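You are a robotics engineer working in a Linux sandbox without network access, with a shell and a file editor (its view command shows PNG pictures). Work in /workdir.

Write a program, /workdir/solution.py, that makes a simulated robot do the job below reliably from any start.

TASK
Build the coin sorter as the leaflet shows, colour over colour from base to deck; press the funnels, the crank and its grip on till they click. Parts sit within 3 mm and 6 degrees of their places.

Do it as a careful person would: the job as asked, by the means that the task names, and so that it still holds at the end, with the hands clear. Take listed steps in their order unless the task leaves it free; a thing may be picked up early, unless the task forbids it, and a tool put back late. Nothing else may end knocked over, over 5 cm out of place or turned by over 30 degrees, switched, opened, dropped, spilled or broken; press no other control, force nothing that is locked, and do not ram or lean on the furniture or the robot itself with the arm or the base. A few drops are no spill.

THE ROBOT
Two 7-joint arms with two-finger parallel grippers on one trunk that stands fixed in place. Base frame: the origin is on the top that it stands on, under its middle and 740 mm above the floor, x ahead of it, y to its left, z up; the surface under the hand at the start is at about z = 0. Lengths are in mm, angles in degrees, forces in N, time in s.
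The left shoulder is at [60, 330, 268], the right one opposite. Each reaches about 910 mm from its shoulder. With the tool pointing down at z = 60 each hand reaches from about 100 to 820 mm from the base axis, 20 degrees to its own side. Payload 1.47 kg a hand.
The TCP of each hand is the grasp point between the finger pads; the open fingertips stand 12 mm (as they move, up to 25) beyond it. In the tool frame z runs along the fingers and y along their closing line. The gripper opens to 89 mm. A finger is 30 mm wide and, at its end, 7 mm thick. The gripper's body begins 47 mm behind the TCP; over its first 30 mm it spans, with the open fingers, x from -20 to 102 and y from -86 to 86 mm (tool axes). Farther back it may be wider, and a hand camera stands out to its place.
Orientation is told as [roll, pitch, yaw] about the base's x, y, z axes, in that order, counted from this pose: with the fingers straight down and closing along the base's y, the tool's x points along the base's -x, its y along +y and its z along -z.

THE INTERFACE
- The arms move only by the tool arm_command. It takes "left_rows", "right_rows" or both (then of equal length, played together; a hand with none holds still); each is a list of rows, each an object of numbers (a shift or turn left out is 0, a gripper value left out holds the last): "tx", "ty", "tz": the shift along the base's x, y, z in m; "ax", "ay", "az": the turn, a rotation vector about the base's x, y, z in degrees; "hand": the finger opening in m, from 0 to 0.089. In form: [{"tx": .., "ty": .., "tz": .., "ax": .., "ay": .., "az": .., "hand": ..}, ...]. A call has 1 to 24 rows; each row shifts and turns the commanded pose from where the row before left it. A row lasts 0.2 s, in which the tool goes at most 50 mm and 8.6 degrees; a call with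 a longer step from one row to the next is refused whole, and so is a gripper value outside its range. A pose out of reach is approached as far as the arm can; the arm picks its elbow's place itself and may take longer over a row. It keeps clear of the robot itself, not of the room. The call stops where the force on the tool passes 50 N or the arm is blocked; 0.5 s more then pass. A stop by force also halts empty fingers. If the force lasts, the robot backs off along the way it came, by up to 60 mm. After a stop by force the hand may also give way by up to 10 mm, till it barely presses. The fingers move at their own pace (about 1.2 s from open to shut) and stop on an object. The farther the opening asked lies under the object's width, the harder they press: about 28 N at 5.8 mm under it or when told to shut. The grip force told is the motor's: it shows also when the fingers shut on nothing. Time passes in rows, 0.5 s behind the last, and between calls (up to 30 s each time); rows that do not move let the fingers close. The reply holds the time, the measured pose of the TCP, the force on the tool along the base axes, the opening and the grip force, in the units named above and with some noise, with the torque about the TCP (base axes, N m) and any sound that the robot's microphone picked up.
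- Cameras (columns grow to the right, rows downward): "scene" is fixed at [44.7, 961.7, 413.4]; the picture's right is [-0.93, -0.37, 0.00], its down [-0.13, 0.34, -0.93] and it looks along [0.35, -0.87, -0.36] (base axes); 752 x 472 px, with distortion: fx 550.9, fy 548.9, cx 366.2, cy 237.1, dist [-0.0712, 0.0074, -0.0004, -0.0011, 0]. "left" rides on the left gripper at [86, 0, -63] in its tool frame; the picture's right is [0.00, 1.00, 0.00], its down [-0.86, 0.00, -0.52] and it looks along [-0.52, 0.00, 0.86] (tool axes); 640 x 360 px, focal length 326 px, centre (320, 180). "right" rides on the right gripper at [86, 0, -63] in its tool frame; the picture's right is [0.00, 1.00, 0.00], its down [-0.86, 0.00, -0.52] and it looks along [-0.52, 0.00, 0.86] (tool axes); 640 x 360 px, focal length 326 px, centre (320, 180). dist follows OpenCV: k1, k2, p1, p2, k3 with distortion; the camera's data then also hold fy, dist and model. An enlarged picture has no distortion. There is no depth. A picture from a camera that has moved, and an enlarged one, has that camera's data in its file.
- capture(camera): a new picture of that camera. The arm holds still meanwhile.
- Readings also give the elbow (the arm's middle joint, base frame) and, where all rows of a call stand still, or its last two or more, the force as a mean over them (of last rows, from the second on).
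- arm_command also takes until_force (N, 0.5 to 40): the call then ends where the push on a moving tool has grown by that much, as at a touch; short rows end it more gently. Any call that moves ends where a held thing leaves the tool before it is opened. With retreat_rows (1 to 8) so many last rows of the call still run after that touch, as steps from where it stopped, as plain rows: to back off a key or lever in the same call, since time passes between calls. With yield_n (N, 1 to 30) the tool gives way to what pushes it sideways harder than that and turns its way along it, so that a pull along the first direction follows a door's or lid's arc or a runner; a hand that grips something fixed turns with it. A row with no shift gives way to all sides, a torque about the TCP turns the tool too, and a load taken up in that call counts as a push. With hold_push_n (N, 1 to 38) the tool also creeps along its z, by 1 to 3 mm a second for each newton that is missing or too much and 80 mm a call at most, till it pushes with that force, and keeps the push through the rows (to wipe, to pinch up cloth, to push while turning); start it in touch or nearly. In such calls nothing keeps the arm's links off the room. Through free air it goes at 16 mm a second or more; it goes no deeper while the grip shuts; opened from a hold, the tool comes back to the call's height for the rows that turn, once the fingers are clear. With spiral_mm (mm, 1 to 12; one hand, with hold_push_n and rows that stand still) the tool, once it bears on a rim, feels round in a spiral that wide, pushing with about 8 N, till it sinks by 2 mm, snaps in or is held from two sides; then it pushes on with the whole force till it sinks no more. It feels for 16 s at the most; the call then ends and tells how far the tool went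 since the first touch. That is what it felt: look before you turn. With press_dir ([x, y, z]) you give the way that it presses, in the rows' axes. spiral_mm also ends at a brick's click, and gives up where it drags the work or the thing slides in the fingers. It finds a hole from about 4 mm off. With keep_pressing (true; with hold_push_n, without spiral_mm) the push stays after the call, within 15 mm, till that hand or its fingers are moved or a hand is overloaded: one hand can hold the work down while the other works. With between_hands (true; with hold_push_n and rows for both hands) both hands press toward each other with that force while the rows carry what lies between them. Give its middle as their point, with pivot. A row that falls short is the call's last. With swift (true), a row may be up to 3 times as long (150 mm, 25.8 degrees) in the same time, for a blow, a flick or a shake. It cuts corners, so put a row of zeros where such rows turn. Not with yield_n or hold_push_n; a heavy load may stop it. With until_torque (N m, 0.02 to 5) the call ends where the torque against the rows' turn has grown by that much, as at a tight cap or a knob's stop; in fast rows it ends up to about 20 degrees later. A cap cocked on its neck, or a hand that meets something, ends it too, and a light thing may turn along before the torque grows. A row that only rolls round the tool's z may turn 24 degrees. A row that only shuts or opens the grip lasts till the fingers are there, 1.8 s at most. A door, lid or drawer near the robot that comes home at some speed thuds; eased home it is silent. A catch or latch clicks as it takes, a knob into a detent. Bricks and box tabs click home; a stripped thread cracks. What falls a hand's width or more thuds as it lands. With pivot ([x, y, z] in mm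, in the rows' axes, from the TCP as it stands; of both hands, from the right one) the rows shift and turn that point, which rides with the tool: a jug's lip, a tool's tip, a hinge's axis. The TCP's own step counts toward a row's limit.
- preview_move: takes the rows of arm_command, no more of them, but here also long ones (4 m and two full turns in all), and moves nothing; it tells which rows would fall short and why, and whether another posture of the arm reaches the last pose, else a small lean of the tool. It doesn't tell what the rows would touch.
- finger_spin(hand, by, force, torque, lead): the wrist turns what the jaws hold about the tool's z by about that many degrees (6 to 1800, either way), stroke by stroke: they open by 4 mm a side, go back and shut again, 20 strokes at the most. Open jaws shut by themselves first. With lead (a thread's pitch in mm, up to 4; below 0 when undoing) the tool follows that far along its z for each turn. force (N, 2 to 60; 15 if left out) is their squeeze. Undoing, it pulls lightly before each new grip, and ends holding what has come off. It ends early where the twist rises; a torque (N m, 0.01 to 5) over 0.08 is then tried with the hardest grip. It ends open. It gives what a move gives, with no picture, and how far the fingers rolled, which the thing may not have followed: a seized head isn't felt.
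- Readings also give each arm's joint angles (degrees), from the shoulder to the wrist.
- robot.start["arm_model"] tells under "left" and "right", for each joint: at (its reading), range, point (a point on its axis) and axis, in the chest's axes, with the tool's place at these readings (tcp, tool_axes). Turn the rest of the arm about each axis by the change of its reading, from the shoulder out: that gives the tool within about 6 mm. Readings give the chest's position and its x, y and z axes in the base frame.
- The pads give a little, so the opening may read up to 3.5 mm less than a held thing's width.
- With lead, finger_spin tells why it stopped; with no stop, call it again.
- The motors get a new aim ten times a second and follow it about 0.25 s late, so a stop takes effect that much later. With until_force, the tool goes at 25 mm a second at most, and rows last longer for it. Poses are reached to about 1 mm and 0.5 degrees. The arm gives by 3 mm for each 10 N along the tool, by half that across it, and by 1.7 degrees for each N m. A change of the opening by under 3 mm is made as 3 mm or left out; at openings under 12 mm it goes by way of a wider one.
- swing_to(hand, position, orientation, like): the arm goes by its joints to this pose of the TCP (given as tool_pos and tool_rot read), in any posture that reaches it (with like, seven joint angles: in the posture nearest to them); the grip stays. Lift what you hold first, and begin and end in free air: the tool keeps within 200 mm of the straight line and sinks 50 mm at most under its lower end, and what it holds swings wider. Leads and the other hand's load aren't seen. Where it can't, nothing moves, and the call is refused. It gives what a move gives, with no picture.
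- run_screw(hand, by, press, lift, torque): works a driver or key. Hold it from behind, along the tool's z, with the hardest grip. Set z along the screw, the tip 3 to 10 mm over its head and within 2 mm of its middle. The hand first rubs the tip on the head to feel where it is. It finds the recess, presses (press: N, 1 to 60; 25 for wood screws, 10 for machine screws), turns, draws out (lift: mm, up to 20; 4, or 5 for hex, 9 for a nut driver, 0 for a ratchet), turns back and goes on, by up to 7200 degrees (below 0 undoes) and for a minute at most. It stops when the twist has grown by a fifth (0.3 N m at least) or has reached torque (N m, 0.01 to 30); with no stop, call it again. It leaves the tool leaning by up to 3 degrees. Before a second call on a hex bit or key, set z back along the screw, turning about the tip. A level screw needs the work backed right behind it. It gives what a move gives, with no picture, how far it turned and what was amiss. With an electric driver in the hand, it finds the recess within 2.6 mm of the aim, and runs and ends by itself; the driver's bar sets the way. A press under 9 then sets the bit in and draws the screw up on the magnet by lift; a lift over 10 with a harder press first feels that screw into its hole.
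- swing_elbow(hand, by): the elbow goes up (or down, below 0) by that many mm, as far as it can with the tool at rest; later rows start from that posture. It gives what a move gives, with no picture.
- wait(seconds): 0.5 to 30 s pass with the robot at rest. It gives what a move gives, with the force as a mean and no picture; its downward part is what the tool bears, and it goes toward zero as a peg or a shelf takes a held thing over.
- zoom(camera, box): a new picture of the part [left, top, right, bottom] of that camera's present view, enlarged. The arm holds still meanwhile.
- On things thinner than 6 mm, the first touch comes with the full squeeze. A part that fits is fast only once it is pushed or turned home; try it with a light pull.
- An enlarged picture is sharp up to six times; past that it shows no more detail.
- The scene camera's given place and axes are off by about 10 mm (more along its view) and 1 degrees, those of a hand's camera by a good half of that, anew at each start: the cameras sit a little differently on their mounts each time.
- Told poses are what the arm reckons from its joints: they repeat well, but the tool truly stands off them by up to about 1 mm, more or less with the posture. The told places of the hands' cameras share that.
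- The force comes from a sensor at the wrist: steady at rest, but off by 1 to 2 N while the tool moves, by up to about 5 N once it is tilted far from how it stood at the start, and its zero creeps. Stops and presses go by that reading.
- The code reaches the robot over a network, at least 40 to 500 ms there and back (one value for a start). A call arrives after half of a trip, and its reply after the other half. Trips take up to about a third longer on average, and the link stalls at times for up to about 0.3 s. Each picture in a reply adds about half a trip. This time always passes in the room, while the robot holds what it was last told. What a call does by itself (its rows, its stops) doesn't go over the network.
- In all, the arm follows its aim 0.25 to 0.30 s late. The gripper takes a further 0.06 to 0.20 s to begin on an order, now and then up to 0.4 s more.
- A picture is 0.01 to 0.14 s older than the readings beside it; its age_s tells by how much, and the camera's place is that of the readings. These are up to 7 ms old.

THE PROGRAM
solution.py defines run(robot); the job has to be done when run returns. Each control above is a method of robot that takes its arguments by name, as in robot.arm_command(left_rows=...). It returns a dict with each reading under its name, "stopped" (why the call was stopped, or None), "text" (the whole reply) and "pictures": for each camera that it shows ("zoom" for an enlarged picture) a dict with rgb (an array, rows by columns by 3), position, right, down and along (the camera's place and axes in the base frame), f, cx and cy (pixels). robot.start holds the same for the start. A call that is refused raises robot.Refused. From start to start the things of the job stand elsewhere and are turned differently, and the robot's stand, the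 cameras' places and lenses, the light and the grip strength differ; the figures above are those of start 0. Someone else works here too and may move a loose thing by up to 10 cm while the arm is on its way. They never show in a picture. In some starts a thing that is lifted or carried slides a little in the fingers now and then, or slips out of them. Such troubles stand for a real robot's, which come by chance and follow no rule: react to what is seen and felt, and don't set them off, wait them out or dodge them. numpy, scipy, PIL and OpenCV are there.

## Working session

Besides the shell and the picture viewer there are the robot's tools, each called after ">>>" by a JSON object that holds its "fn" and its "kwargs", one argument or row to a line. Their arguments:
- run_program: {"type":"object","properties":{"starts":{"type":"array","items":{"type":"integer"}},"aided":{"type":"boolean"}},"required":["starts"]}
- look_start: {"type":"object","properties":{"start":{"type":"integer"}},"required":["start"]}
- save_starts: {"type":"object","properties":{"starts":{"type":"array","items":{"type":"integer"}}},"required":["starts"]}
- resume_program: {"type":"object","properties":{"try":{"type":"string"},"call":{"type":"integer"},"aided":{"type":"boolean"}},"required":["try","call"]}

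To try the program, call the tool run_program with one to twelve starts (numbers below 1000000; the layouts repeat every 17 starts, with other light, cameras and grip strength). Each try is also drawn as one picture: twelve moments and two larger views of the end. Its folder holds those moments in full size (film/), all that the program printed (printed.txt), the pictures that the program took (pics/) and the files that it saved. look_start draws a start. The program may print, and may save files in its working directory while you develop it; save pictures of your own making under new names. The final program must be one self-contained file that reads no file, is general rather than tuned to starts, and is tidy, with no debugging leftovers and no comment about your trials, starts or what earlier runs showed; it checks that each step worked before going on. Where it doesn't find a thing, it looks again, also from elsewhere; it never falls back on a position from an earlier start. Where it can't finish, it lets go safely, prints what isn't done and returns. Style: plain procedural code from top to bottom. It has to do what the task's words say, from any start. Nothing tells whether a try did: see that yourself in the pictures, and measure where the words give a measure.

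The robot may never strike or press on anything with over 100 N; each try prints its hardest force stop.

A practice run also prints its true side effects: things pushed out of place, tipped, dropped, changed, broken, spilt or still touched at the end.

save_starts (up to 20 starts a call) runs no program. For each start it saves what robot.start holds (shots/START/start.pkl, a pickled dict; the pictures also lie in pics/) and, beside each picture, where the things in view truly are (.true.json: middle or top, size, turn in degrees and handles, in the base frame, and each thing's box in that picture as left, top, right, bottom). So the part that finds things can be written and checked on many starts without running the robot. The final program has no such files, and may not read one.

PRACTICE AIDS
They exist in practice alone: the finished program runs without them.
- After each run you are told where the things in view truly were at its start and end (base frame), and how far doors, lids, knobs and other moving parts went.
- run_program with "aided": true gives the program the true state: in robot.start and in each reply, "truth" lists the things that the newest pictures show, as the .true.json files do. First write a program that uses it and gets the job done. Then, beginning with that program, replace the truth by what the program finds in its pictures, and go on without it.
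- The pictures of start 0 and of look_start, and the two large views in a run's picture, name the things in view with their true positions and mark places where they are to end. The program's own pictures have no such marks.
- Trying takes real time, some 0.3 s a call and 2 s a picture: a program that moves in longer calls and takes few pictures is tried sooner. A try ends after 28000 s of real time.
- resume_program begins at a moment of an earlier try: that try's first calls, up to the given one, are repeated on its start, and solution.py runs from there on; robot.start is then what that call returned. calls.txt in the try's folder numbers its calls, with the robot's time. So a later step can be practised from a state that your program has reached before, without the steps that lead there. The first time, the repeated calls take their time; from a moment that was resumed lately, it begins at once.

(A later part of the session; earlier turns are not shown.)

```bash
cd /workdir/dev; cat src/a_*.py src/b_*.py
```

```text
"""Build the coin sorter from its kit, in the order that the leaflet shows.

Lengths are in mm, angles in degrees, forces in N. A pose is a 4 x 4 matrix.
"""
from operator import itemgetter

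import cv2
import numpy as np
from scipy.optimize import least_squares
from scipy.spatial.transform import Rotation


class Record:
    """A bundle of named values."""

    def __init__(self, **values):
        vars(self).update(values)


class Setback(Exception):
    """A step did not work out; the text says why."""


# ---------------------------------------------------------------- poses

UP = np.array([0.0, 0.0, 1.0])
LEVEL = np.eye(4)


def turn(axis, angle):
    """Poses turned about x, y or z (axis 0, 1 or 2) by one angle or by an array of them."""
    angle = np.radians(np.asarray(angle, float))
    i, j = (axis + 1) % 3, (axis + 2) % 3
    pose = np.tile(np.eye(4), angle.shape + (1, 1))
    pose[..., i, i] = pose[..., j, j] = np.cos(angle)
    pose[..., j, i] = np.sin(angle)
    pose[..., i, j] = -np.sin(angle)
    return pose


def shift(x=0.0, y=0.0, z=0.0):
    pose = np.eye(4)
    pose[:3, 3] = x, y, z
    return pose


def varied(pose, change, pivot=(0, 0, 0)):
    """The pose shifted by change[:3] and turned by change[3:] about a point of its own."""
    centre = place(pose, np.asarray(pivot, float))
    spin = np.eye(4)
    spin[:3, :3] = Rotation.from_rotvec(change[3:], degrees=True).as_matrix()
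    return shift(*(centre + change[:3])) @ spin @ shift(*-centre) @ pose


def place(pose, points):
    """Points of a pose's own frame in the outer frame; a stack of poses gives a stack of them."""
    origin = pose[..., :3, 3] if pose.ndim == 2 else pose[..., None, :3, 3]
    return points @ np.swapaxes(pose[..., :3, :3], -1, -2) + origin


def norm(vectors):
    return np.sqrt((np.asarray(vectors) ** 2).sum(-1))


def unit(vectors):
    return vectors / np.maximum(norm(vectors), 1e-9)[..., None]


def angle_between(a, b):
    return np.degrees(np.arccos(np.clip((a * b).sum(-1), -1, 1)))


def yaw_of(pose):
    return np.degrees(np.arctan2(pose[1, 0], pose[0, 0]))


def around(radius, angles):
    angles = np.radians(np.asarray(angles, float))
    return np.stack([radius * np.cos(angles), radius * np.sin(angles)], -1)


inverse = np.linalg.inv
first = itemgetter(0)
FINGERS_DOWN = turn(1, 180)


# ---------------------------------------------------------------- solids and the kit

def lathe(profile, at=(0, 0)):
    """A solid made by turning a closed (radius, height) outline about an upright axis."""
    profile = np.array(profile, float)
    low = np.r_[np.subtract(at, profile[:, 0].max()), profile[:, 1].min()]
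    high = np.r_[np.add(at, profile[:, 0].max()), profile[:, 1].max()]
    return Record(outline=profile, axis=np.array(at, float), low=low, high=high)


def slab(outline, bottom, top):
    """A solid made by raising a closed (x, y) outline."""
    outline = np.array(outline, float)
    return Record(outline=outline, axis=None, low=np.r_[outline.min(0), bottom], high=np.r_[outline.max(0), top])


def block(x0, x1, y0, y1, bottom, top):
    return slab([(x0, y0), (x1, y0), (x1, y1), (x0, y1)], bottom, top)


def thing(name, solids, pose=None, **more):
    low = np.min([s.low for s in solids], 0)
    high = np.max([s.high for s in solids], 0)
    return Record(name=name, solids=solids, pose=pose, low=low, high=high, middle=(low + high) / 2,
                  missing=pose is None, **more)


def outline_distance(outline, points, closed_on_axis):
    """Signed distance of plane points from a closed outline."""
    x, y = points[:, 0], points[:, 1]
    nearest = np.full(len(points), np.inf)
    inside = np.zeros(len(points), bool)
    for (ax, ay), (bx, by) in zip(outline, np.roll(outline, -1, 0)):
        if closed_on_axis and ax == bx == 0:
            continue
        dx, dy = bx - ax, by - ay
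        t = np.clip(((x - ax) * dx + (y - ay) * dy) / (dx * dx + dy * dy), 0, 1)
        nearest = np.minimum(nearest, (x - ax - t * dx) ** 2 + (y - ay - t * dy) ** 2)
        if dy:
            inside ^= ((ay > y) != (by > y)) & (x < ax + (y - ay) * dx / dy)
    return np.sqrt(nearest) * np.where(inside, -1, 1)


def distance(things, points, limit):
    """Signed distance of points from the nearest of the things, told up to the limit (one for each point)."""
    flat = points.reshape(-1, 3)
    best = np.broadcast_to(limit, points.shape[:-1]).astype(float).ravel()
    if not len(flat):
        return best.reshape(points.shape[:-1])
    low, high = flat.min(0) - best.max(), flat.max(0) + best.max()
    for item in things:
        centre = place(item.pose, item.middle)
        half = np.abs(item.pose[:3, :3]) @ (item.high - item.middle)
        if (centre + half < low).any() or (centre - half > high).any():
            continue
        own = (flat - item.pose[:3, 3]) @ item.pose[:3, :3]
        for solid in item.solids:
            gap = np.maximum(solid.low - own, own - solid.high)
            near = np.flatnonzero(np.maximum(np.maximum(gap[:, 0], gap[:, 1]), gap[:, 2]) < best)
            if not len(near):
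                continue
            if solid.axis is None:
                side, cap = outline_distance(solid.outline, own[near, :2], False), gap[near, 2]
                found = np.hypot(np.maximum(side, 0), np.maximum(cap, 0)) + np.minimum(np.maximum(side, cap), 0)
            else:
                found = outline_distance(solid.outline, np.c_[norm(own[near, :2] - solid.axis), own[near, 2]], True)
            best[near] = np.minimum(best[near], found)
    return best.reshape(points.shape[:-1])


def surface(solids, spacing):
    """Points spread over the faces of the solids."""
    points = []
    for solid in solids:
        for a, b in zip(solid.outline, np.roll(solid.outline, -1, 0)):
            for u, v in np.linspace(a, b, int(norm(b - a) / spacing) + 1, endpoint=False):
                if solid.axis is None:
                    points += [(u, v, solid.low[2]), (u, v, solid.high[2])]
                else:
                    count = 4 * int(np.pi * u / spacing / 2 + 1) if u else 1
                    points += [(*xy, v) for xy in solid.axis + around(u, np.arange(count) * 360 / count)]
    return np.array(points)


# The sorter's frame: x to its right and y to its back, as the leaflet's view from above has them.
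SOCKETS = {'green': (-30, -30), 'red': (30, -30), 'blue': (30, 30), 'orange': (-30, 30)}
TUBE_RADIUS = {'green': 12.45, 'red': 13.03, 'blue': 14.1, 'orange': 15.63}
CORNERS = [(-73, -73), (73, -73), (73, 73), (-73, 73)]
TRAY_TOP = 8.0
CRANK_ARM = 44.0


def part(kind, colour, solids, rests, marks=(), paint=None, period=0, two_ended=False):
    """A part of the kit, with its origin under its axis.

    rests are the turns with which it may lie about, the likeliest first; marks are circles
    (x, y, z, radius) that show on it; paint holds points of it by their colour; period is the turn about
    its axis after which it looks the same (0 where it is round).
    """
    name = f'{colour} {kind}' if kind in ('tube', 'funnel') else kind
    skin = surface(solids, 9.0)
    paint = paint or {colour: skin[np.random.default_rng(0).permutation(len(skin))[:24]]}
    return thing(name, solids, kind=kind, colour=colour, rests=rests, marks=marks, paint=paint, period=period,
                 two_ended=two_ended, skin=skin, ruled_out=[], origin=None)


def end_over_end(item):
    """The turn that swaps a part's ends; the grip's chamfered tip is left out of its length."""
    return shift(z=25 if item.kind == 'grip' else item.high[2]) @ turn(0, 180)


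def same_poses(item, pose):
    """The poses in which a part, turned about its axis, is just as in this one."""
    return pose @ turn(2, np.arange(0, 360, item.period or 15))


def aligned(item, pose, reference):
    """Of the poses in which a part is just as in this one, the one that is nearest to the reference."""
    if item.two_ended and pose[:3, 2] @ reference[:3, 2] < 0:
        pose = pose @ end_over_end(item)
    relative = inverse(pose) @ reference
    spin = np.degrees(np.arctan2(relative[1, 0] - relative[0, 1], relative[0, 0] + relative[1, 1]))
    return pose @ turn(2, item.period * round(spin / item.period) if item.period else spin)


def pose_error(item, pose, goal):
    """How far a part is from a goal, in mm and in degrees."""
    relative = inverse(goal) @ aligned(item, pose, goal)
    return (norm(place(relative, item.middle) - item.middle),
            np.degrees(Rotation.from_matrix(relative[:3, :3]).magnitude()))


def posed(item, pose):
    return Record(**{**vars(item), 'pose': pose})


def middle_of(item):
    return place(item.pose, item.middle)


def underside(item, pose):
    return place(pose, item.skin)[:, 2].min()


def grounded(item, pose):
    """The pose shifted so that the part lies on the bench with its middle over the origin."""
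    return shift(*-place(pose, item.middle)[:2], -underside(item, pose)) @ pose


def painted_rings(radius, height):
    return {colour: np.c_[xy + around(radius, np.arange(0, 360, 45)), np.full(8, height)]
            for colour, xy in SOCKETS.items()}


def make_leaflet():
    sheet = block(-210, 210, -3, 0, 0, 297)
    paper = {'cream': np.array([(x, 0, 4) for x in range(-200, 201, 20)], float)}
    return part('leaflet', 'cream', [sheet], turn(0, [28]), paint=paper, period=360)


def make_kit():
    """All parts, in the order of the leaflet."""
    rings = [(x, y, 21, r) for c, (x, y) in SOCKETS.items() for r in (25, TUBE_RADIUS[c] + 1.5)]
    kit = [part('base', 'dark', [block(-92, 92, -92, 92, 0, 21)], [LEVEL],
                rings + [(x, y, 21, 6.3) for x, y in CORNERS], painted_rings(21, 21), period=360)]
    for colour, r in TUBE_RADIUS.items():
        profile = [(0, 0), (r - 1, 0), (r, 1), (r, 63.2), (r - 0.6, 64), (r - 3.1, 64), (r - 3.1, 3), (0, 3)]
        kit.append(part('tube', colour, [lathe(profile)], turn(0, [0, 90])))
    for colour, r in TUBE_RADIUS.items():
        profile = [(r + 1.2, 0), (r + 3.2, 0), (r + 3.2, 9), (22, 18), (22, 26), (19.4, 26), (r - 3.3, 9),
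                   (r + 0.3, 8)]
        kit.append(part('funnel', colour, [lathe(profile)], turn(0, [0, 16, 180, 75])))
    for _ in CORNERS:
        profile = [(0, 0), (4, 0), (5, 1), (5, 12), (9, 12), (9, 98), (5, 98), (5, 109), (4, 110), (0, 110)]
        kit.append(part('pillar', 'steel', [lathe(profile)], turn(0, [0, 90]), two_ended=True))
    lip = lathe([(64.5, 6), (66.5, 6), (66.5, 12), (64.5, 12)])
    post = lathe([(0, 6), (6, 6), (6, 32.4), (4.4, 34), (0, 34)])
    marks = [(x, y, 6, 17) for x, y in SOCKETS.values()] + [(x, y, 5.3, 5.5) for x, y in CORNERS]
    kit.append(part('deck', 'cream', [block(-85, 85, -85, 85, 0, 6), lip, post], [LEVEL], marks,
                    painted_rings(15.5, 6), period=360))
    profile = [(59.7, 0), (62.2, 0), (63, 0.8), (63, 35.2), (62.2, 36), (59.7, 36)]
    kit.append(part('hopper ring', 'dark', [lathe(profile)], [LEVEL], two_ended=True))
    blade = [(57, -25.3), (57, -12.6), (57, 0), (57, 12.6), (57, 25.3), (29, 20), (29, 36.7), (29, 53.3), (29, 70)]
    star = [around(r, a + quarter) for quarter in (0, 90, 180, 270) for r, a in blade]
    hub = lathe([(0, 4), (13, 4), (13, 44), (5, 44), (5, 54), (4, 55), (0, 55)])
    kit.append(part('star wheel', 'yellow', [slab(star, 0, 4), hub], [LEVEL], period=90))
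    pin = lathe([(0, 12), (4, 12), (4, 21), (3.2, 22), (0, 22)], at=(CRANK_ARM, 0))
    kit.append(part('crank', 'dark', [block(-11, 55, -11, 11, 0, 12), pin],
                    [*turn(0, [0, 90, -90]), turn(1, 191)], [(0, 0, 12, 6.4), (0, 0, 0, 6.4)], period=360))
    profile = [(4.5, 0), (10.5, 0), (10.5, 25), (6.9, 29.2), (0, 29.2), (0, 11), (4.5, 11)]
    kit.append(part('grip', 'cream', [lathe(profile)], turn(0, [90, 0, 180]), [(0, 0, 29.2, 6.9)]))
    return kit


def make_steps(kit):
    """The leaflet's steps: which part goes where on which other part, how deep it goes in, and whether it clicks."""
    named = {item.name: item for item in kit}
    base, deck, star, crank = (named[name] for name in ('base', 'deck', 'star wheel', 'crank'))
    pillars = [item for item in kit if item.kind == 'pillar']
    stages = [
        [(named[colour + ' tube'], base, shift(x, y, 9), 12, False) for colour, (x, y) in SOCKETS.items()],
        [(named[colour + ' funnel'], base, shift(x, y, 65), 8, True) for colour, (x, y) in SOCKETS.items()],
        [(pillar, base, shift(x, y, 9), 12, False) for pillar, (x, y) in zip(pillars, CORNERS)],
        [(deck, base, shift(z=107), 12, False)],
        [(named['hopper ring'], deck, shift(z=6), 6, False)],
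        [(star, deck, shift(z=6.5), 28, False)],
        [(crank, star, shift(z=44), 11, True)],
        [(named['grip'], crank, shift(CRANK_ARM, 0, 12), 10, True)],
    ]
    return [Record(stage=number, item=item, anchor=anchor, offset=offset, depth=depth, clicks=clicks, clicked=False,
                   tries=0) for number, stage in enumerate(stages) for item, anchor, offset, depth, clicks in stage]


def goal_of(step):
    return step.anchor.pose @ step.offset
# ---------------------------------------------------------------- the arms

HANDS = ('right', 'left')
UPPER_ARM, FOREARM, WRIST = np.array([(52.5, 0, 293), (-77.5, 0, 342.5), (-76, 0, 247)])
# Balls (link, x, y, z, radius) that cover the right arm; the left one is its mirror image.
LINK_BALLS = np.array([
    (0, 0, 0, -70, 50), (0, 0, 0, 0, 54), (1, 0, 45, 0, 52), (1, 0, 82, 0, 50), (1, 0, 78, 60, 48),
    (1, 0, 40, 115, 50), (1, 0, 0, 165, 48), (2, -52, 0, -80, 48), (2, -25, 0, -35, 50), (2, 0, 5, 0, 50),
    (3, 0, -35, 0, 50), (3, 0, -76, 0, 48), (3, -45, -62, 35, 48), (3, -72, -25, 85, 48), (3, -77, 0, 135, 46),
    (3, -77, 0, 185, 44), (4, 0, -10, -115, 42), (4, 0, -52, -70, 32), (4, 0, -72, -30, 30), (4, 0, -62, 0, 38),
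    (5, 0, -10, 0, 44), (5, 0, 28, 0, 44), (5, -76, 0, -10, 46), (5, -76, 0, 35, 44), (5, -76, 0, 75, 42)], float)
# Balls (x, y, z, radius) in the tool frame: the gripper's body, the box on its back and the camera.
PALM_BALLS = np.array([
    (0, -28, -70, 25), (0, 0, -70, 25), (0, 28, -70, 25), (0, -20, -105, 35), (0, 20, -105, 35),
    (0, -16, -138, 38), (0, 16, -138, 38), (0, -48, -165, 14), (0, 48, -165, 14), (-38, 0, -96, 25),
    (-38, 0, -118, 25), (58, 0, -108, 14), (89, 0, -84, 23)], float)
OPEN = 88.0
ROOMY = 30.0


def fingertip(opening):
    """How far the fingertips stand beyond the TCP; they swing on links."""
    return np.sqrt(55 ** 2 - (opening / 2 - 9) ** 2) - 30


def finger_solids(opening):
    tip, y = fingertip(opening), opening / 2
    pieces = [(15, 0, 7, tip - 10, tip), (15, 0, 14, tip - 34, tip - 10), (12, -1, 19, tip - 52, tip - 34),
              (9, 4, 40, tip - 75, tip - 52)]
    return [block(-half, half, *sorted((side * (y + inner), side * (y + outer))), z0, z1)
            for half, inner, outer, z0, z1 in pieces for side in (-1, 1)]


def gripper_balls(opening):
    """Balls in the tool frame that cover the gripper at this opening; the fingers are set with points."""
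    tip, balls = fingertip(opening), []
    for side in (-1, 1):
        for out, back in ((0, 0), (7, 0), (0, 9), (14, 10), (0, 20), (14, 20), (0, 33), (14, 33)):
            balls += [(x, side * (opening / 2 + out), tip - back, 0) for x in np.linspace(-15, 15, 7)]
        balls += [(0, side * (opening / 2 + out), tip - back, 12) for out, back in ((8, 44), (22, 58), (35, 72))]
    return np.vstack([PALM_BALLS, balls])


def make_room():
    """What stands fixed, apart from the bench: the robot's feet and mast, and the room that the arms must keep to."""
    foot = lathe([(0, 0), (64, 0), (64, 11), (47, 12), (47, 200), (0, 200)])
    leads = block(-95, -40, -25, 25, 0, 70)
    stand = [lathe([(0, 0), (52, 0), (52, 85), (0, 85)]), block(-95, 75, -28, 28, 60, 115)]
    mast = lathe([(0, 0), (28, 0), (28, 1100), (0, 1100)])
    bounds = [block(-900, 1500, -1500, -485, -50, 1500), block(725, 1500, -1500, 1500, -50, 1500)]
    return [thing('foot', [foot, leads], shift(60, -330, 0)), thing('foot', [foot, leads], shift(60, 330, 0)),
            thing('stand', stand, np.eye(4)), thing('mast', [mast], shift(0, 0, 100) @ turn(1, -16)),
            thing('bounds', bounds, np.eye(4))]


def make_arm(start, name):
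    model = start['arm_model'][name]
    side = np.sign(model['axis'][0][2])
    return Record(name=name, shoulder=np.add(start['chest position'], model['point'][1]),
                  signs=np.array([side, 1, side, 1, side, 1, side]), limits=np.array(model['range']),
                  balls=LINK_BALLS * [1, 1, side, 1, 1], mount=np.eye(4), gains=np.ones(3),
                  rest=np.array(start[name + '_joint angles'], float), resting=True, aim=None,
                  load=None, grasp=None, width=0.0)


def link_poses(arm, joints):
    """The poses of the six links and of the tool, for one posture or a stack of them."""
    angles = np.asarray(joints, float) * arm.signs
    offsets = {0: arm.shoulder, 3: UPPER_ARM, 4: FOREARM, 6: WRIST}
    poses, pose = [], np.eye(4)
    for i in range(7):
        pose = pose @ shift(*offsets.get(i, (0, 0, 0))) @ turn(1 if i % 2 else 2, angles[..., i])
        poses.append(pose)
    poses[2] = poses[2] @ shift(*UPPER_ARM)
    poses[6] = poses[6] @ turn(2, 180)
    return poses


def postures(arm, tool, margin=7.0):
    """All postures that give this pose of the tool, found by going through the last joint's range."""
    def bearing(v, i, j):
        return np.degrees(np.arctan2(v[..., i], v[..., j]))

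    last = np.arange(-174.0, 175.0, 3.0)
    wrist = tool @ turn(2, 180 - last) @ shift(*-WRIST)
    reach = wrist[:, :3, 3] - arm.shoulder
    upper, fore = norm(UPPER_ARM), norm(FOREARM)
    found = []
    with np.errstate(invalid='ignore'):
        bend = np.degrees(np.arccos((norm(reach) ** 2 - upper ** 2 - fore ** 2) / (2 * upper * fore)))
        elbow = bend + bearing(UPPER_ARM, 0, 2) - bearing(FOREARM, 0, 2)
        in_forearm = turn(1, -elbow)[:, :3, :3] @ UPPER_ARM + FOREARM
        in_wrist = np.einsum('nij,ni->nj', wrist[:, :3, :3], reach)
        spread = np.degrees(np.arccos(in_forearm[:, 2] / np.hypot(in_wrist[:, 0], in_wrist[:, 2])))
        for pitch in (spread - bearing(in_wrist, 0, 2), -spread - bearing(in_wrist, 0, 2)):
            pitched = np.einsum('nij,nj->ni', turn(1, pitch)[:, :3, :3], in_wrist)
            roll = bearing(in_forearm, 1, 0) - bearing(pitched, 1, 0)
            rest = wrist @ turn(1, -pitch) @ turn(2, -roll) @ turn(1, -elbow)
            for k in (1, -1):
                swivel = bearing(k * rest[:, :, 2], 1, 0)
                third = np.degrees(np.arctan2(k * rest[:, 2, 1], -k * rest[:, 2, 0]))
                found.append(np.c_[swivel, k * np.degrees(np.arccos(rest[:, 2, 2])), third, elbow, roll, pitch, last])
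    joints = (np.concatenate(found) * arm.signs + 180) % 360 - 180
    return joints[((joints > arm.limits[:, 0] + margin) & (joints < arm.limits[:, 1] - margin)).all(1)]


def arm_balls(arm, joints):
    """Centres (posture, ball, xyz) and radii of the balls of the links and the palm, and the tool's poses."""
    poses = link_poses(arm, np.atleast_2d(joints))
    centres = [place(poses[i], arm.balls[arm.balls[:, 0] == i, 1:4]) for i in range(6)]
    centres.append(place(poses[6], PALM_BALLS[:, :3]))
    return np.concatenate(centres, 1), np.r_[arm.balls[:, 4], PALM_BALLS[:, 3]], poses[6]


def obstacles(job, without=()):
    """Everything whose place is known, except what the hands carry."""
    skip = [*without, *(arm.load for arm in job.arms.values())]
    return [item for item in job.room + job.kit if not item.missing and item not in skip]


def seen_things(job, item=None):
    """What may hide a part or take up its place."""
    return [other for other in obstacles(job, [item]) if other.name not in ('bounds', 'unknown', 'holder')]


def room_for(things, centres, radii, limit=ROOMY):
    """The least gap between each set of balls and the things or the bench."""
    gaps = np.minimum(distance(things, centres, radii + limit), centres[..., 2]) - radii
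    return gaps.min(-1)


def arm_room(job, arm, joints):
    """For each posture, the least gap around the arm's links: to the room, the other arm at rest and itself."""
    centres, radii, _ = arm_balls(arm, joints)
    link = np.r_[arm.balls[:, 0], np.full(len(PALM_BALLS), 6)]
    moving = (link >= 2) & (link <= 5)
    gap = room_for(obstacles(job), centres[:, moving], radii[moving])
    other = other_arm(job, arm)
    others, other_radii, tool = arm_balls(other, other.rest)
    others = np.concatenate([others, place(tool, np.array([(0, -30, -10), (0, 30, -10)]))], 1)
    other_radii = np.r_[other_radii, 40, 40]
    pairs = [(link >= 2, others, other_radii + 15), (link >= 4, centres[:, link <= 2], radii[link <= 2]),
             (link == 6, centres[:, (link == 3) | (link == 4)], radii[(link == 3) | (link == 4)] - 10)]
    for own, fixed, fixed_radii in pairs:
        apart = norm(centres[:, own, None] - fixed[:, None]) - radii[own, None] - fixed_radii
        gap = np.minimum(gap, apart.min((1, 2)))
    return gap


def hand_balls(job, arm):
    """The gripper as it is now, with what it carries."""
    balls = gripper_balls(opening_of(job, arm))
    if arm.load is None:
        return balls
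    skin = place(arm.grasp, arm.load.skin)
    return np.vstack([balls, np.c_[skin, np.zeros(len(skin))]])


def posture_cost(job, arm, joints):
    """Low for an upright elbow, a wrist that is not folded back, and joints clear of their ends and near at hand."""
    slack = np.minimum(joints - arm.limits[:, 0], arm.limits[:, 1] - joints)
    elbow_height = link_poses(arm, joints)[2][:, 2, 3]
    travel = np.abs(joints - joints_of(job, arm)) @ [1, 1, 1, 1, 1, 1, 0.25]
    return (np.maximum(25 - slack, 0).sum(1) + np.maximum(520 - elbow_height, 0) / 5 + travel / 12
            + np.maximum(np.abs(joints[:, [0, 2, 4]]) - 90, 0).sum(1) / 3 + np.maximum(15 - joints[:, 5], 0) / 3)


def best_posture(job, arm, tools):
    """The best way to stand at the first of some poses so that the arm can go on through the others.

    Gives (cost, joints), or None.
    """
    starts = postures(arm, tools[0])
    if not len(starts):
        return None
    gap, current, drift = arm_room(job, arm, starts), starts, 0
    for tool in tools[1:]:
        options = postures(arm, tool)
        if not len(options):
            return None
        apart = norm(current[:, None] - options[None])
        current, drift = options[apart.argmin(1)], drift + apart.min(1)
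        gap = np.minimum(gap, arm_room(job, arm, current))
    cost = (posture_cost(job, arm, starts) + posture_cost(job, arm, current)) / 2 + (ROOMY - gap) * 1.5 + drift / 10
    cost[(gap < 6) | (drift > 45 * (len(tools) - 1))] = np.inf
    for refused in job.refused:
        cost[np.abs(starts - refused).max(1) < 12] = np.inf
    best = cost.argmin()
    return (cost[best], starts[best]) if np.isfinite(cost[best]) else None


# ---------------------------------------------------------------- talking to the robot

def order(job, control, **arguments):
    """Call the robot and keep its readings and the sounds that it heard."""
    try:
        reply = getattr(job.robot, control)(**arguments)
    except job.robot.Refused:
        raise Setback(f'the robot refused {control}') from None
    job.readings.update({key: value for key, value in reply.items() if key.startswith(HANDS)})
    job.sounds += ' ' + str(reply.get('heard', ''))
    for arm in job.arms.values():
        if arm.load is not None:
            arm.load.pose = tool_of(job, arm) @ arm.grasp
    return reply


def other_arm(job, arm):
    return next(other for other in job.arms.values() if other is not arm)


def free_arms(job):
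    return [arm for arm in job.arms.values() if arm.load is None]


def joints_of(job, arm):
    return np.array(job.readings[arm.name + '_joint angles'], float)


def opening_of(job, arm):
    return float(job.readings[arm.name + '_grip_width'])


def force_of(job, arm):
    return np.array(job.readings[arm.name + '_contact_force'], float)


def tool_of(job, arm):
    roll, pitch, yaw = job.readings[arm.name + '_tool_rot']
    return shift(*job.readings[arm.name + '_tool_pos']) @ turn(2, yaw) @ turn(1, pitch) @ turn(0, roll) @ FINGERS_DOWN


def rows_between(start, goal, stride):
    step = goal[:3, 3] - start[:3, 3]
    spin = Rotation.from_matrix(goal[:3, :3] @ start[:3, :3].T).as_rotvec(degrees=True)
    count = int(min(24, max(norm(step) / stride, norm(spin) / 4) + 1))
    values = np.r_[step / 1000, spin] / count
    return [dict(zip(('tx', 'ty', 'tz', 'ax', 'ay', 'az'), values.tolist()))] * count


def move(job, arm, goal, stride=20.0, **options):
    """Take the tool straight to a pose. Tells whether it went all the way without being stopped."""
    start = arm.aim
    reply = order(job, 'arm_command', **{arm.name + '_rows': rows_between(start, goal, stride)}, **options)
    tool = tool_of(job, arm)
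    if not reply['stopped'] and 'short' not in reply['text']:
        arm.aim = goal
        return True
    arm.aim = tool
    if arm.load is None and 'left the tool' in reply['text']:
        return move(job, arm, goal, stride, **options)
    if "row's line" in reply['text']:
        line = unit(goal[:3, 3] - start[:3, 3])
        arm.aim = shift(*(line * (line @ (tool - start)[:3, 3]))) @ start
    return False


def must_move(job, arm, goal, **options):
    if not move(job, arm, goal, **options):
        raise Setback(f'the {arm.name} hand was stopped on its way')


def pause(job):
    """Let the arms come to rest, and take fresh readings."""
    order(job, 'wait', seconds=0.5)


def set_fingers(job, arm, opening):
    order(job, 'arm_command', **{arm.name + '_rows': [{'hand': float(np.clip(opening, 0, OPEN)) / 1000}]})


def swing_room(job, arm, balls, postures_on_way):
    tools = link_poses(arm, postures_on_way)[6]
    gaps = room_for(obstacles(job), place(tools, balls[:, :3]), balls[:, 3])
    return np.minimum(gaps, arm_room(job, arm, postures_on_way) + 10), tools


def plan_swings(job, arm, goal):
    """Postures by way of which the arm gets to the goal, in clear swings of its joints; or None."""
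    start, balls = joints_of(job, arm), hand_balls(job, arm)
    end_gaps, end_tools = swing_room(job, arm, balls, np.array([start, goal]))
    margin = min(20.0, end_gaps.min() - 2)
    lean = angle_between(end_tools[:, :3, 2], -UP).max() + 30

    def clear(a, b):
        way = np.linspace(a, b, int(np.abs(b - a).max() / 4) + 3)
        tools = link_poses(arm, way)[6]
        path = tools[:, :3, 3]
        if (norm(path - np.linspace(path[0], path[-1], len(path))).max() > 150
                or path[:, 2].min() < min(path[0, 2], path[-1, 2]) - 35
                or angle_between(tools[:, :3, 2], -UP).max() > lean):
            return False
        return all(swing_room(job, arm, balls, way[k::3])[0].min() >= margin for k in range(3))

    def straightened(path):
        if len(path) == 1:
            return []
        k = next(k for k in range(len(path) - 1, 0, -1) if k == 1 or clear(path[0], path[k]))
        return [path[k]] + straightened(path[k:])

    if clear(start, goal):
        return [goal]
    # Two trees of clear swings, first straight up from either end, then at random, until they meet.
    trees = [[[start]], [[goal]]]
    rises = [(side, height) for height in (50, 100, 170) for side in (0, 1)]
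    for attempt in range(400):
        side = attempt % 2
        if attempt < len(rises):
            options = postures(arm, shift(z=rises[attempt][1]) @ end_tools[side])
            if not len(options):
                continue
            target = options[norm(options - trees[side][0][0]).argmin()]
        else:
            target = start + (goal - start) * job.dice.random() + job.dice.normal(0, 10 + attempt / 8, 7)
            target = np.clip(target, arm.limits[:, 0] + 8, arm.limits[:, 1] - 8)
        branch = min(trees[side], key=lambda path: norm(path[-1] - target))
        target = branch[-1] + (target - branch[-1]) * min(1, 60 / max(norm((target - branch[-1])[:6]), 1))
        if not clear(branch[-1], target):
            continue
        trees[side].append(branch + [target])
        for facing in sorted(trees[1 - side], key=lambda path: norm(path[-1] - target))[:4]:
            if clear(target, facing[-1]):
                path = branch + [target] + facing[::-1]
                return straightened(path[::-1] if side else path)
    return None


def travel(job, arm, goal):
    """Bring the arm to a posture through free air; the other arm goes to its rest first."""
    park(job, other_arm(job, arm))
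    arm.resting = False
    job.refused.append(goal)
    swings = plan_swings(job, arm, goal)
    if swings is None:
        raise Setback(f'the {arm.name} arm has no clear way')
    for joints in swings:
        tool = link_poses(arm, joints)[6]
        angles = Rotation.from_matrix((tool @ FINGERS_DOWN)[:3, :3]).as_euler('xyz', degrees=True)
        reply = order(job, 'swing_to', hand=arm.name, position=tool[:3, 3].tolist(), orientation=angles.tolist(),
                      like=joints.tolist())
        arm.aim = tool_of(job, arm) if reply['stopped'] else tool
        if reply['stopped']:
            raise Setback(f'the {arm.name} arm was stopped on its way')
    job.refused.pop()


def park(job, arm):
    if not arm.resting:
        travel(job, arm, arm.rest)
        arm.resting = True


def choose_rest(job, arm):
    """Give the arm a place to wait in, high up on its own side, and take it there."""
    spot = shift(330, 1.25 * arm.shoulder[1] + 90 * (arm.shoulder[1] < 0), 350)
    options = [best_posture(job, arm, [spot @ turn(2, yaw) @ FINGERS_DOWN]) for yaw in range(0, 360, 30)]
    arm.rest, arm.resting = min(filter(None, options), key=first)[1], False
    park(job, arm)
```

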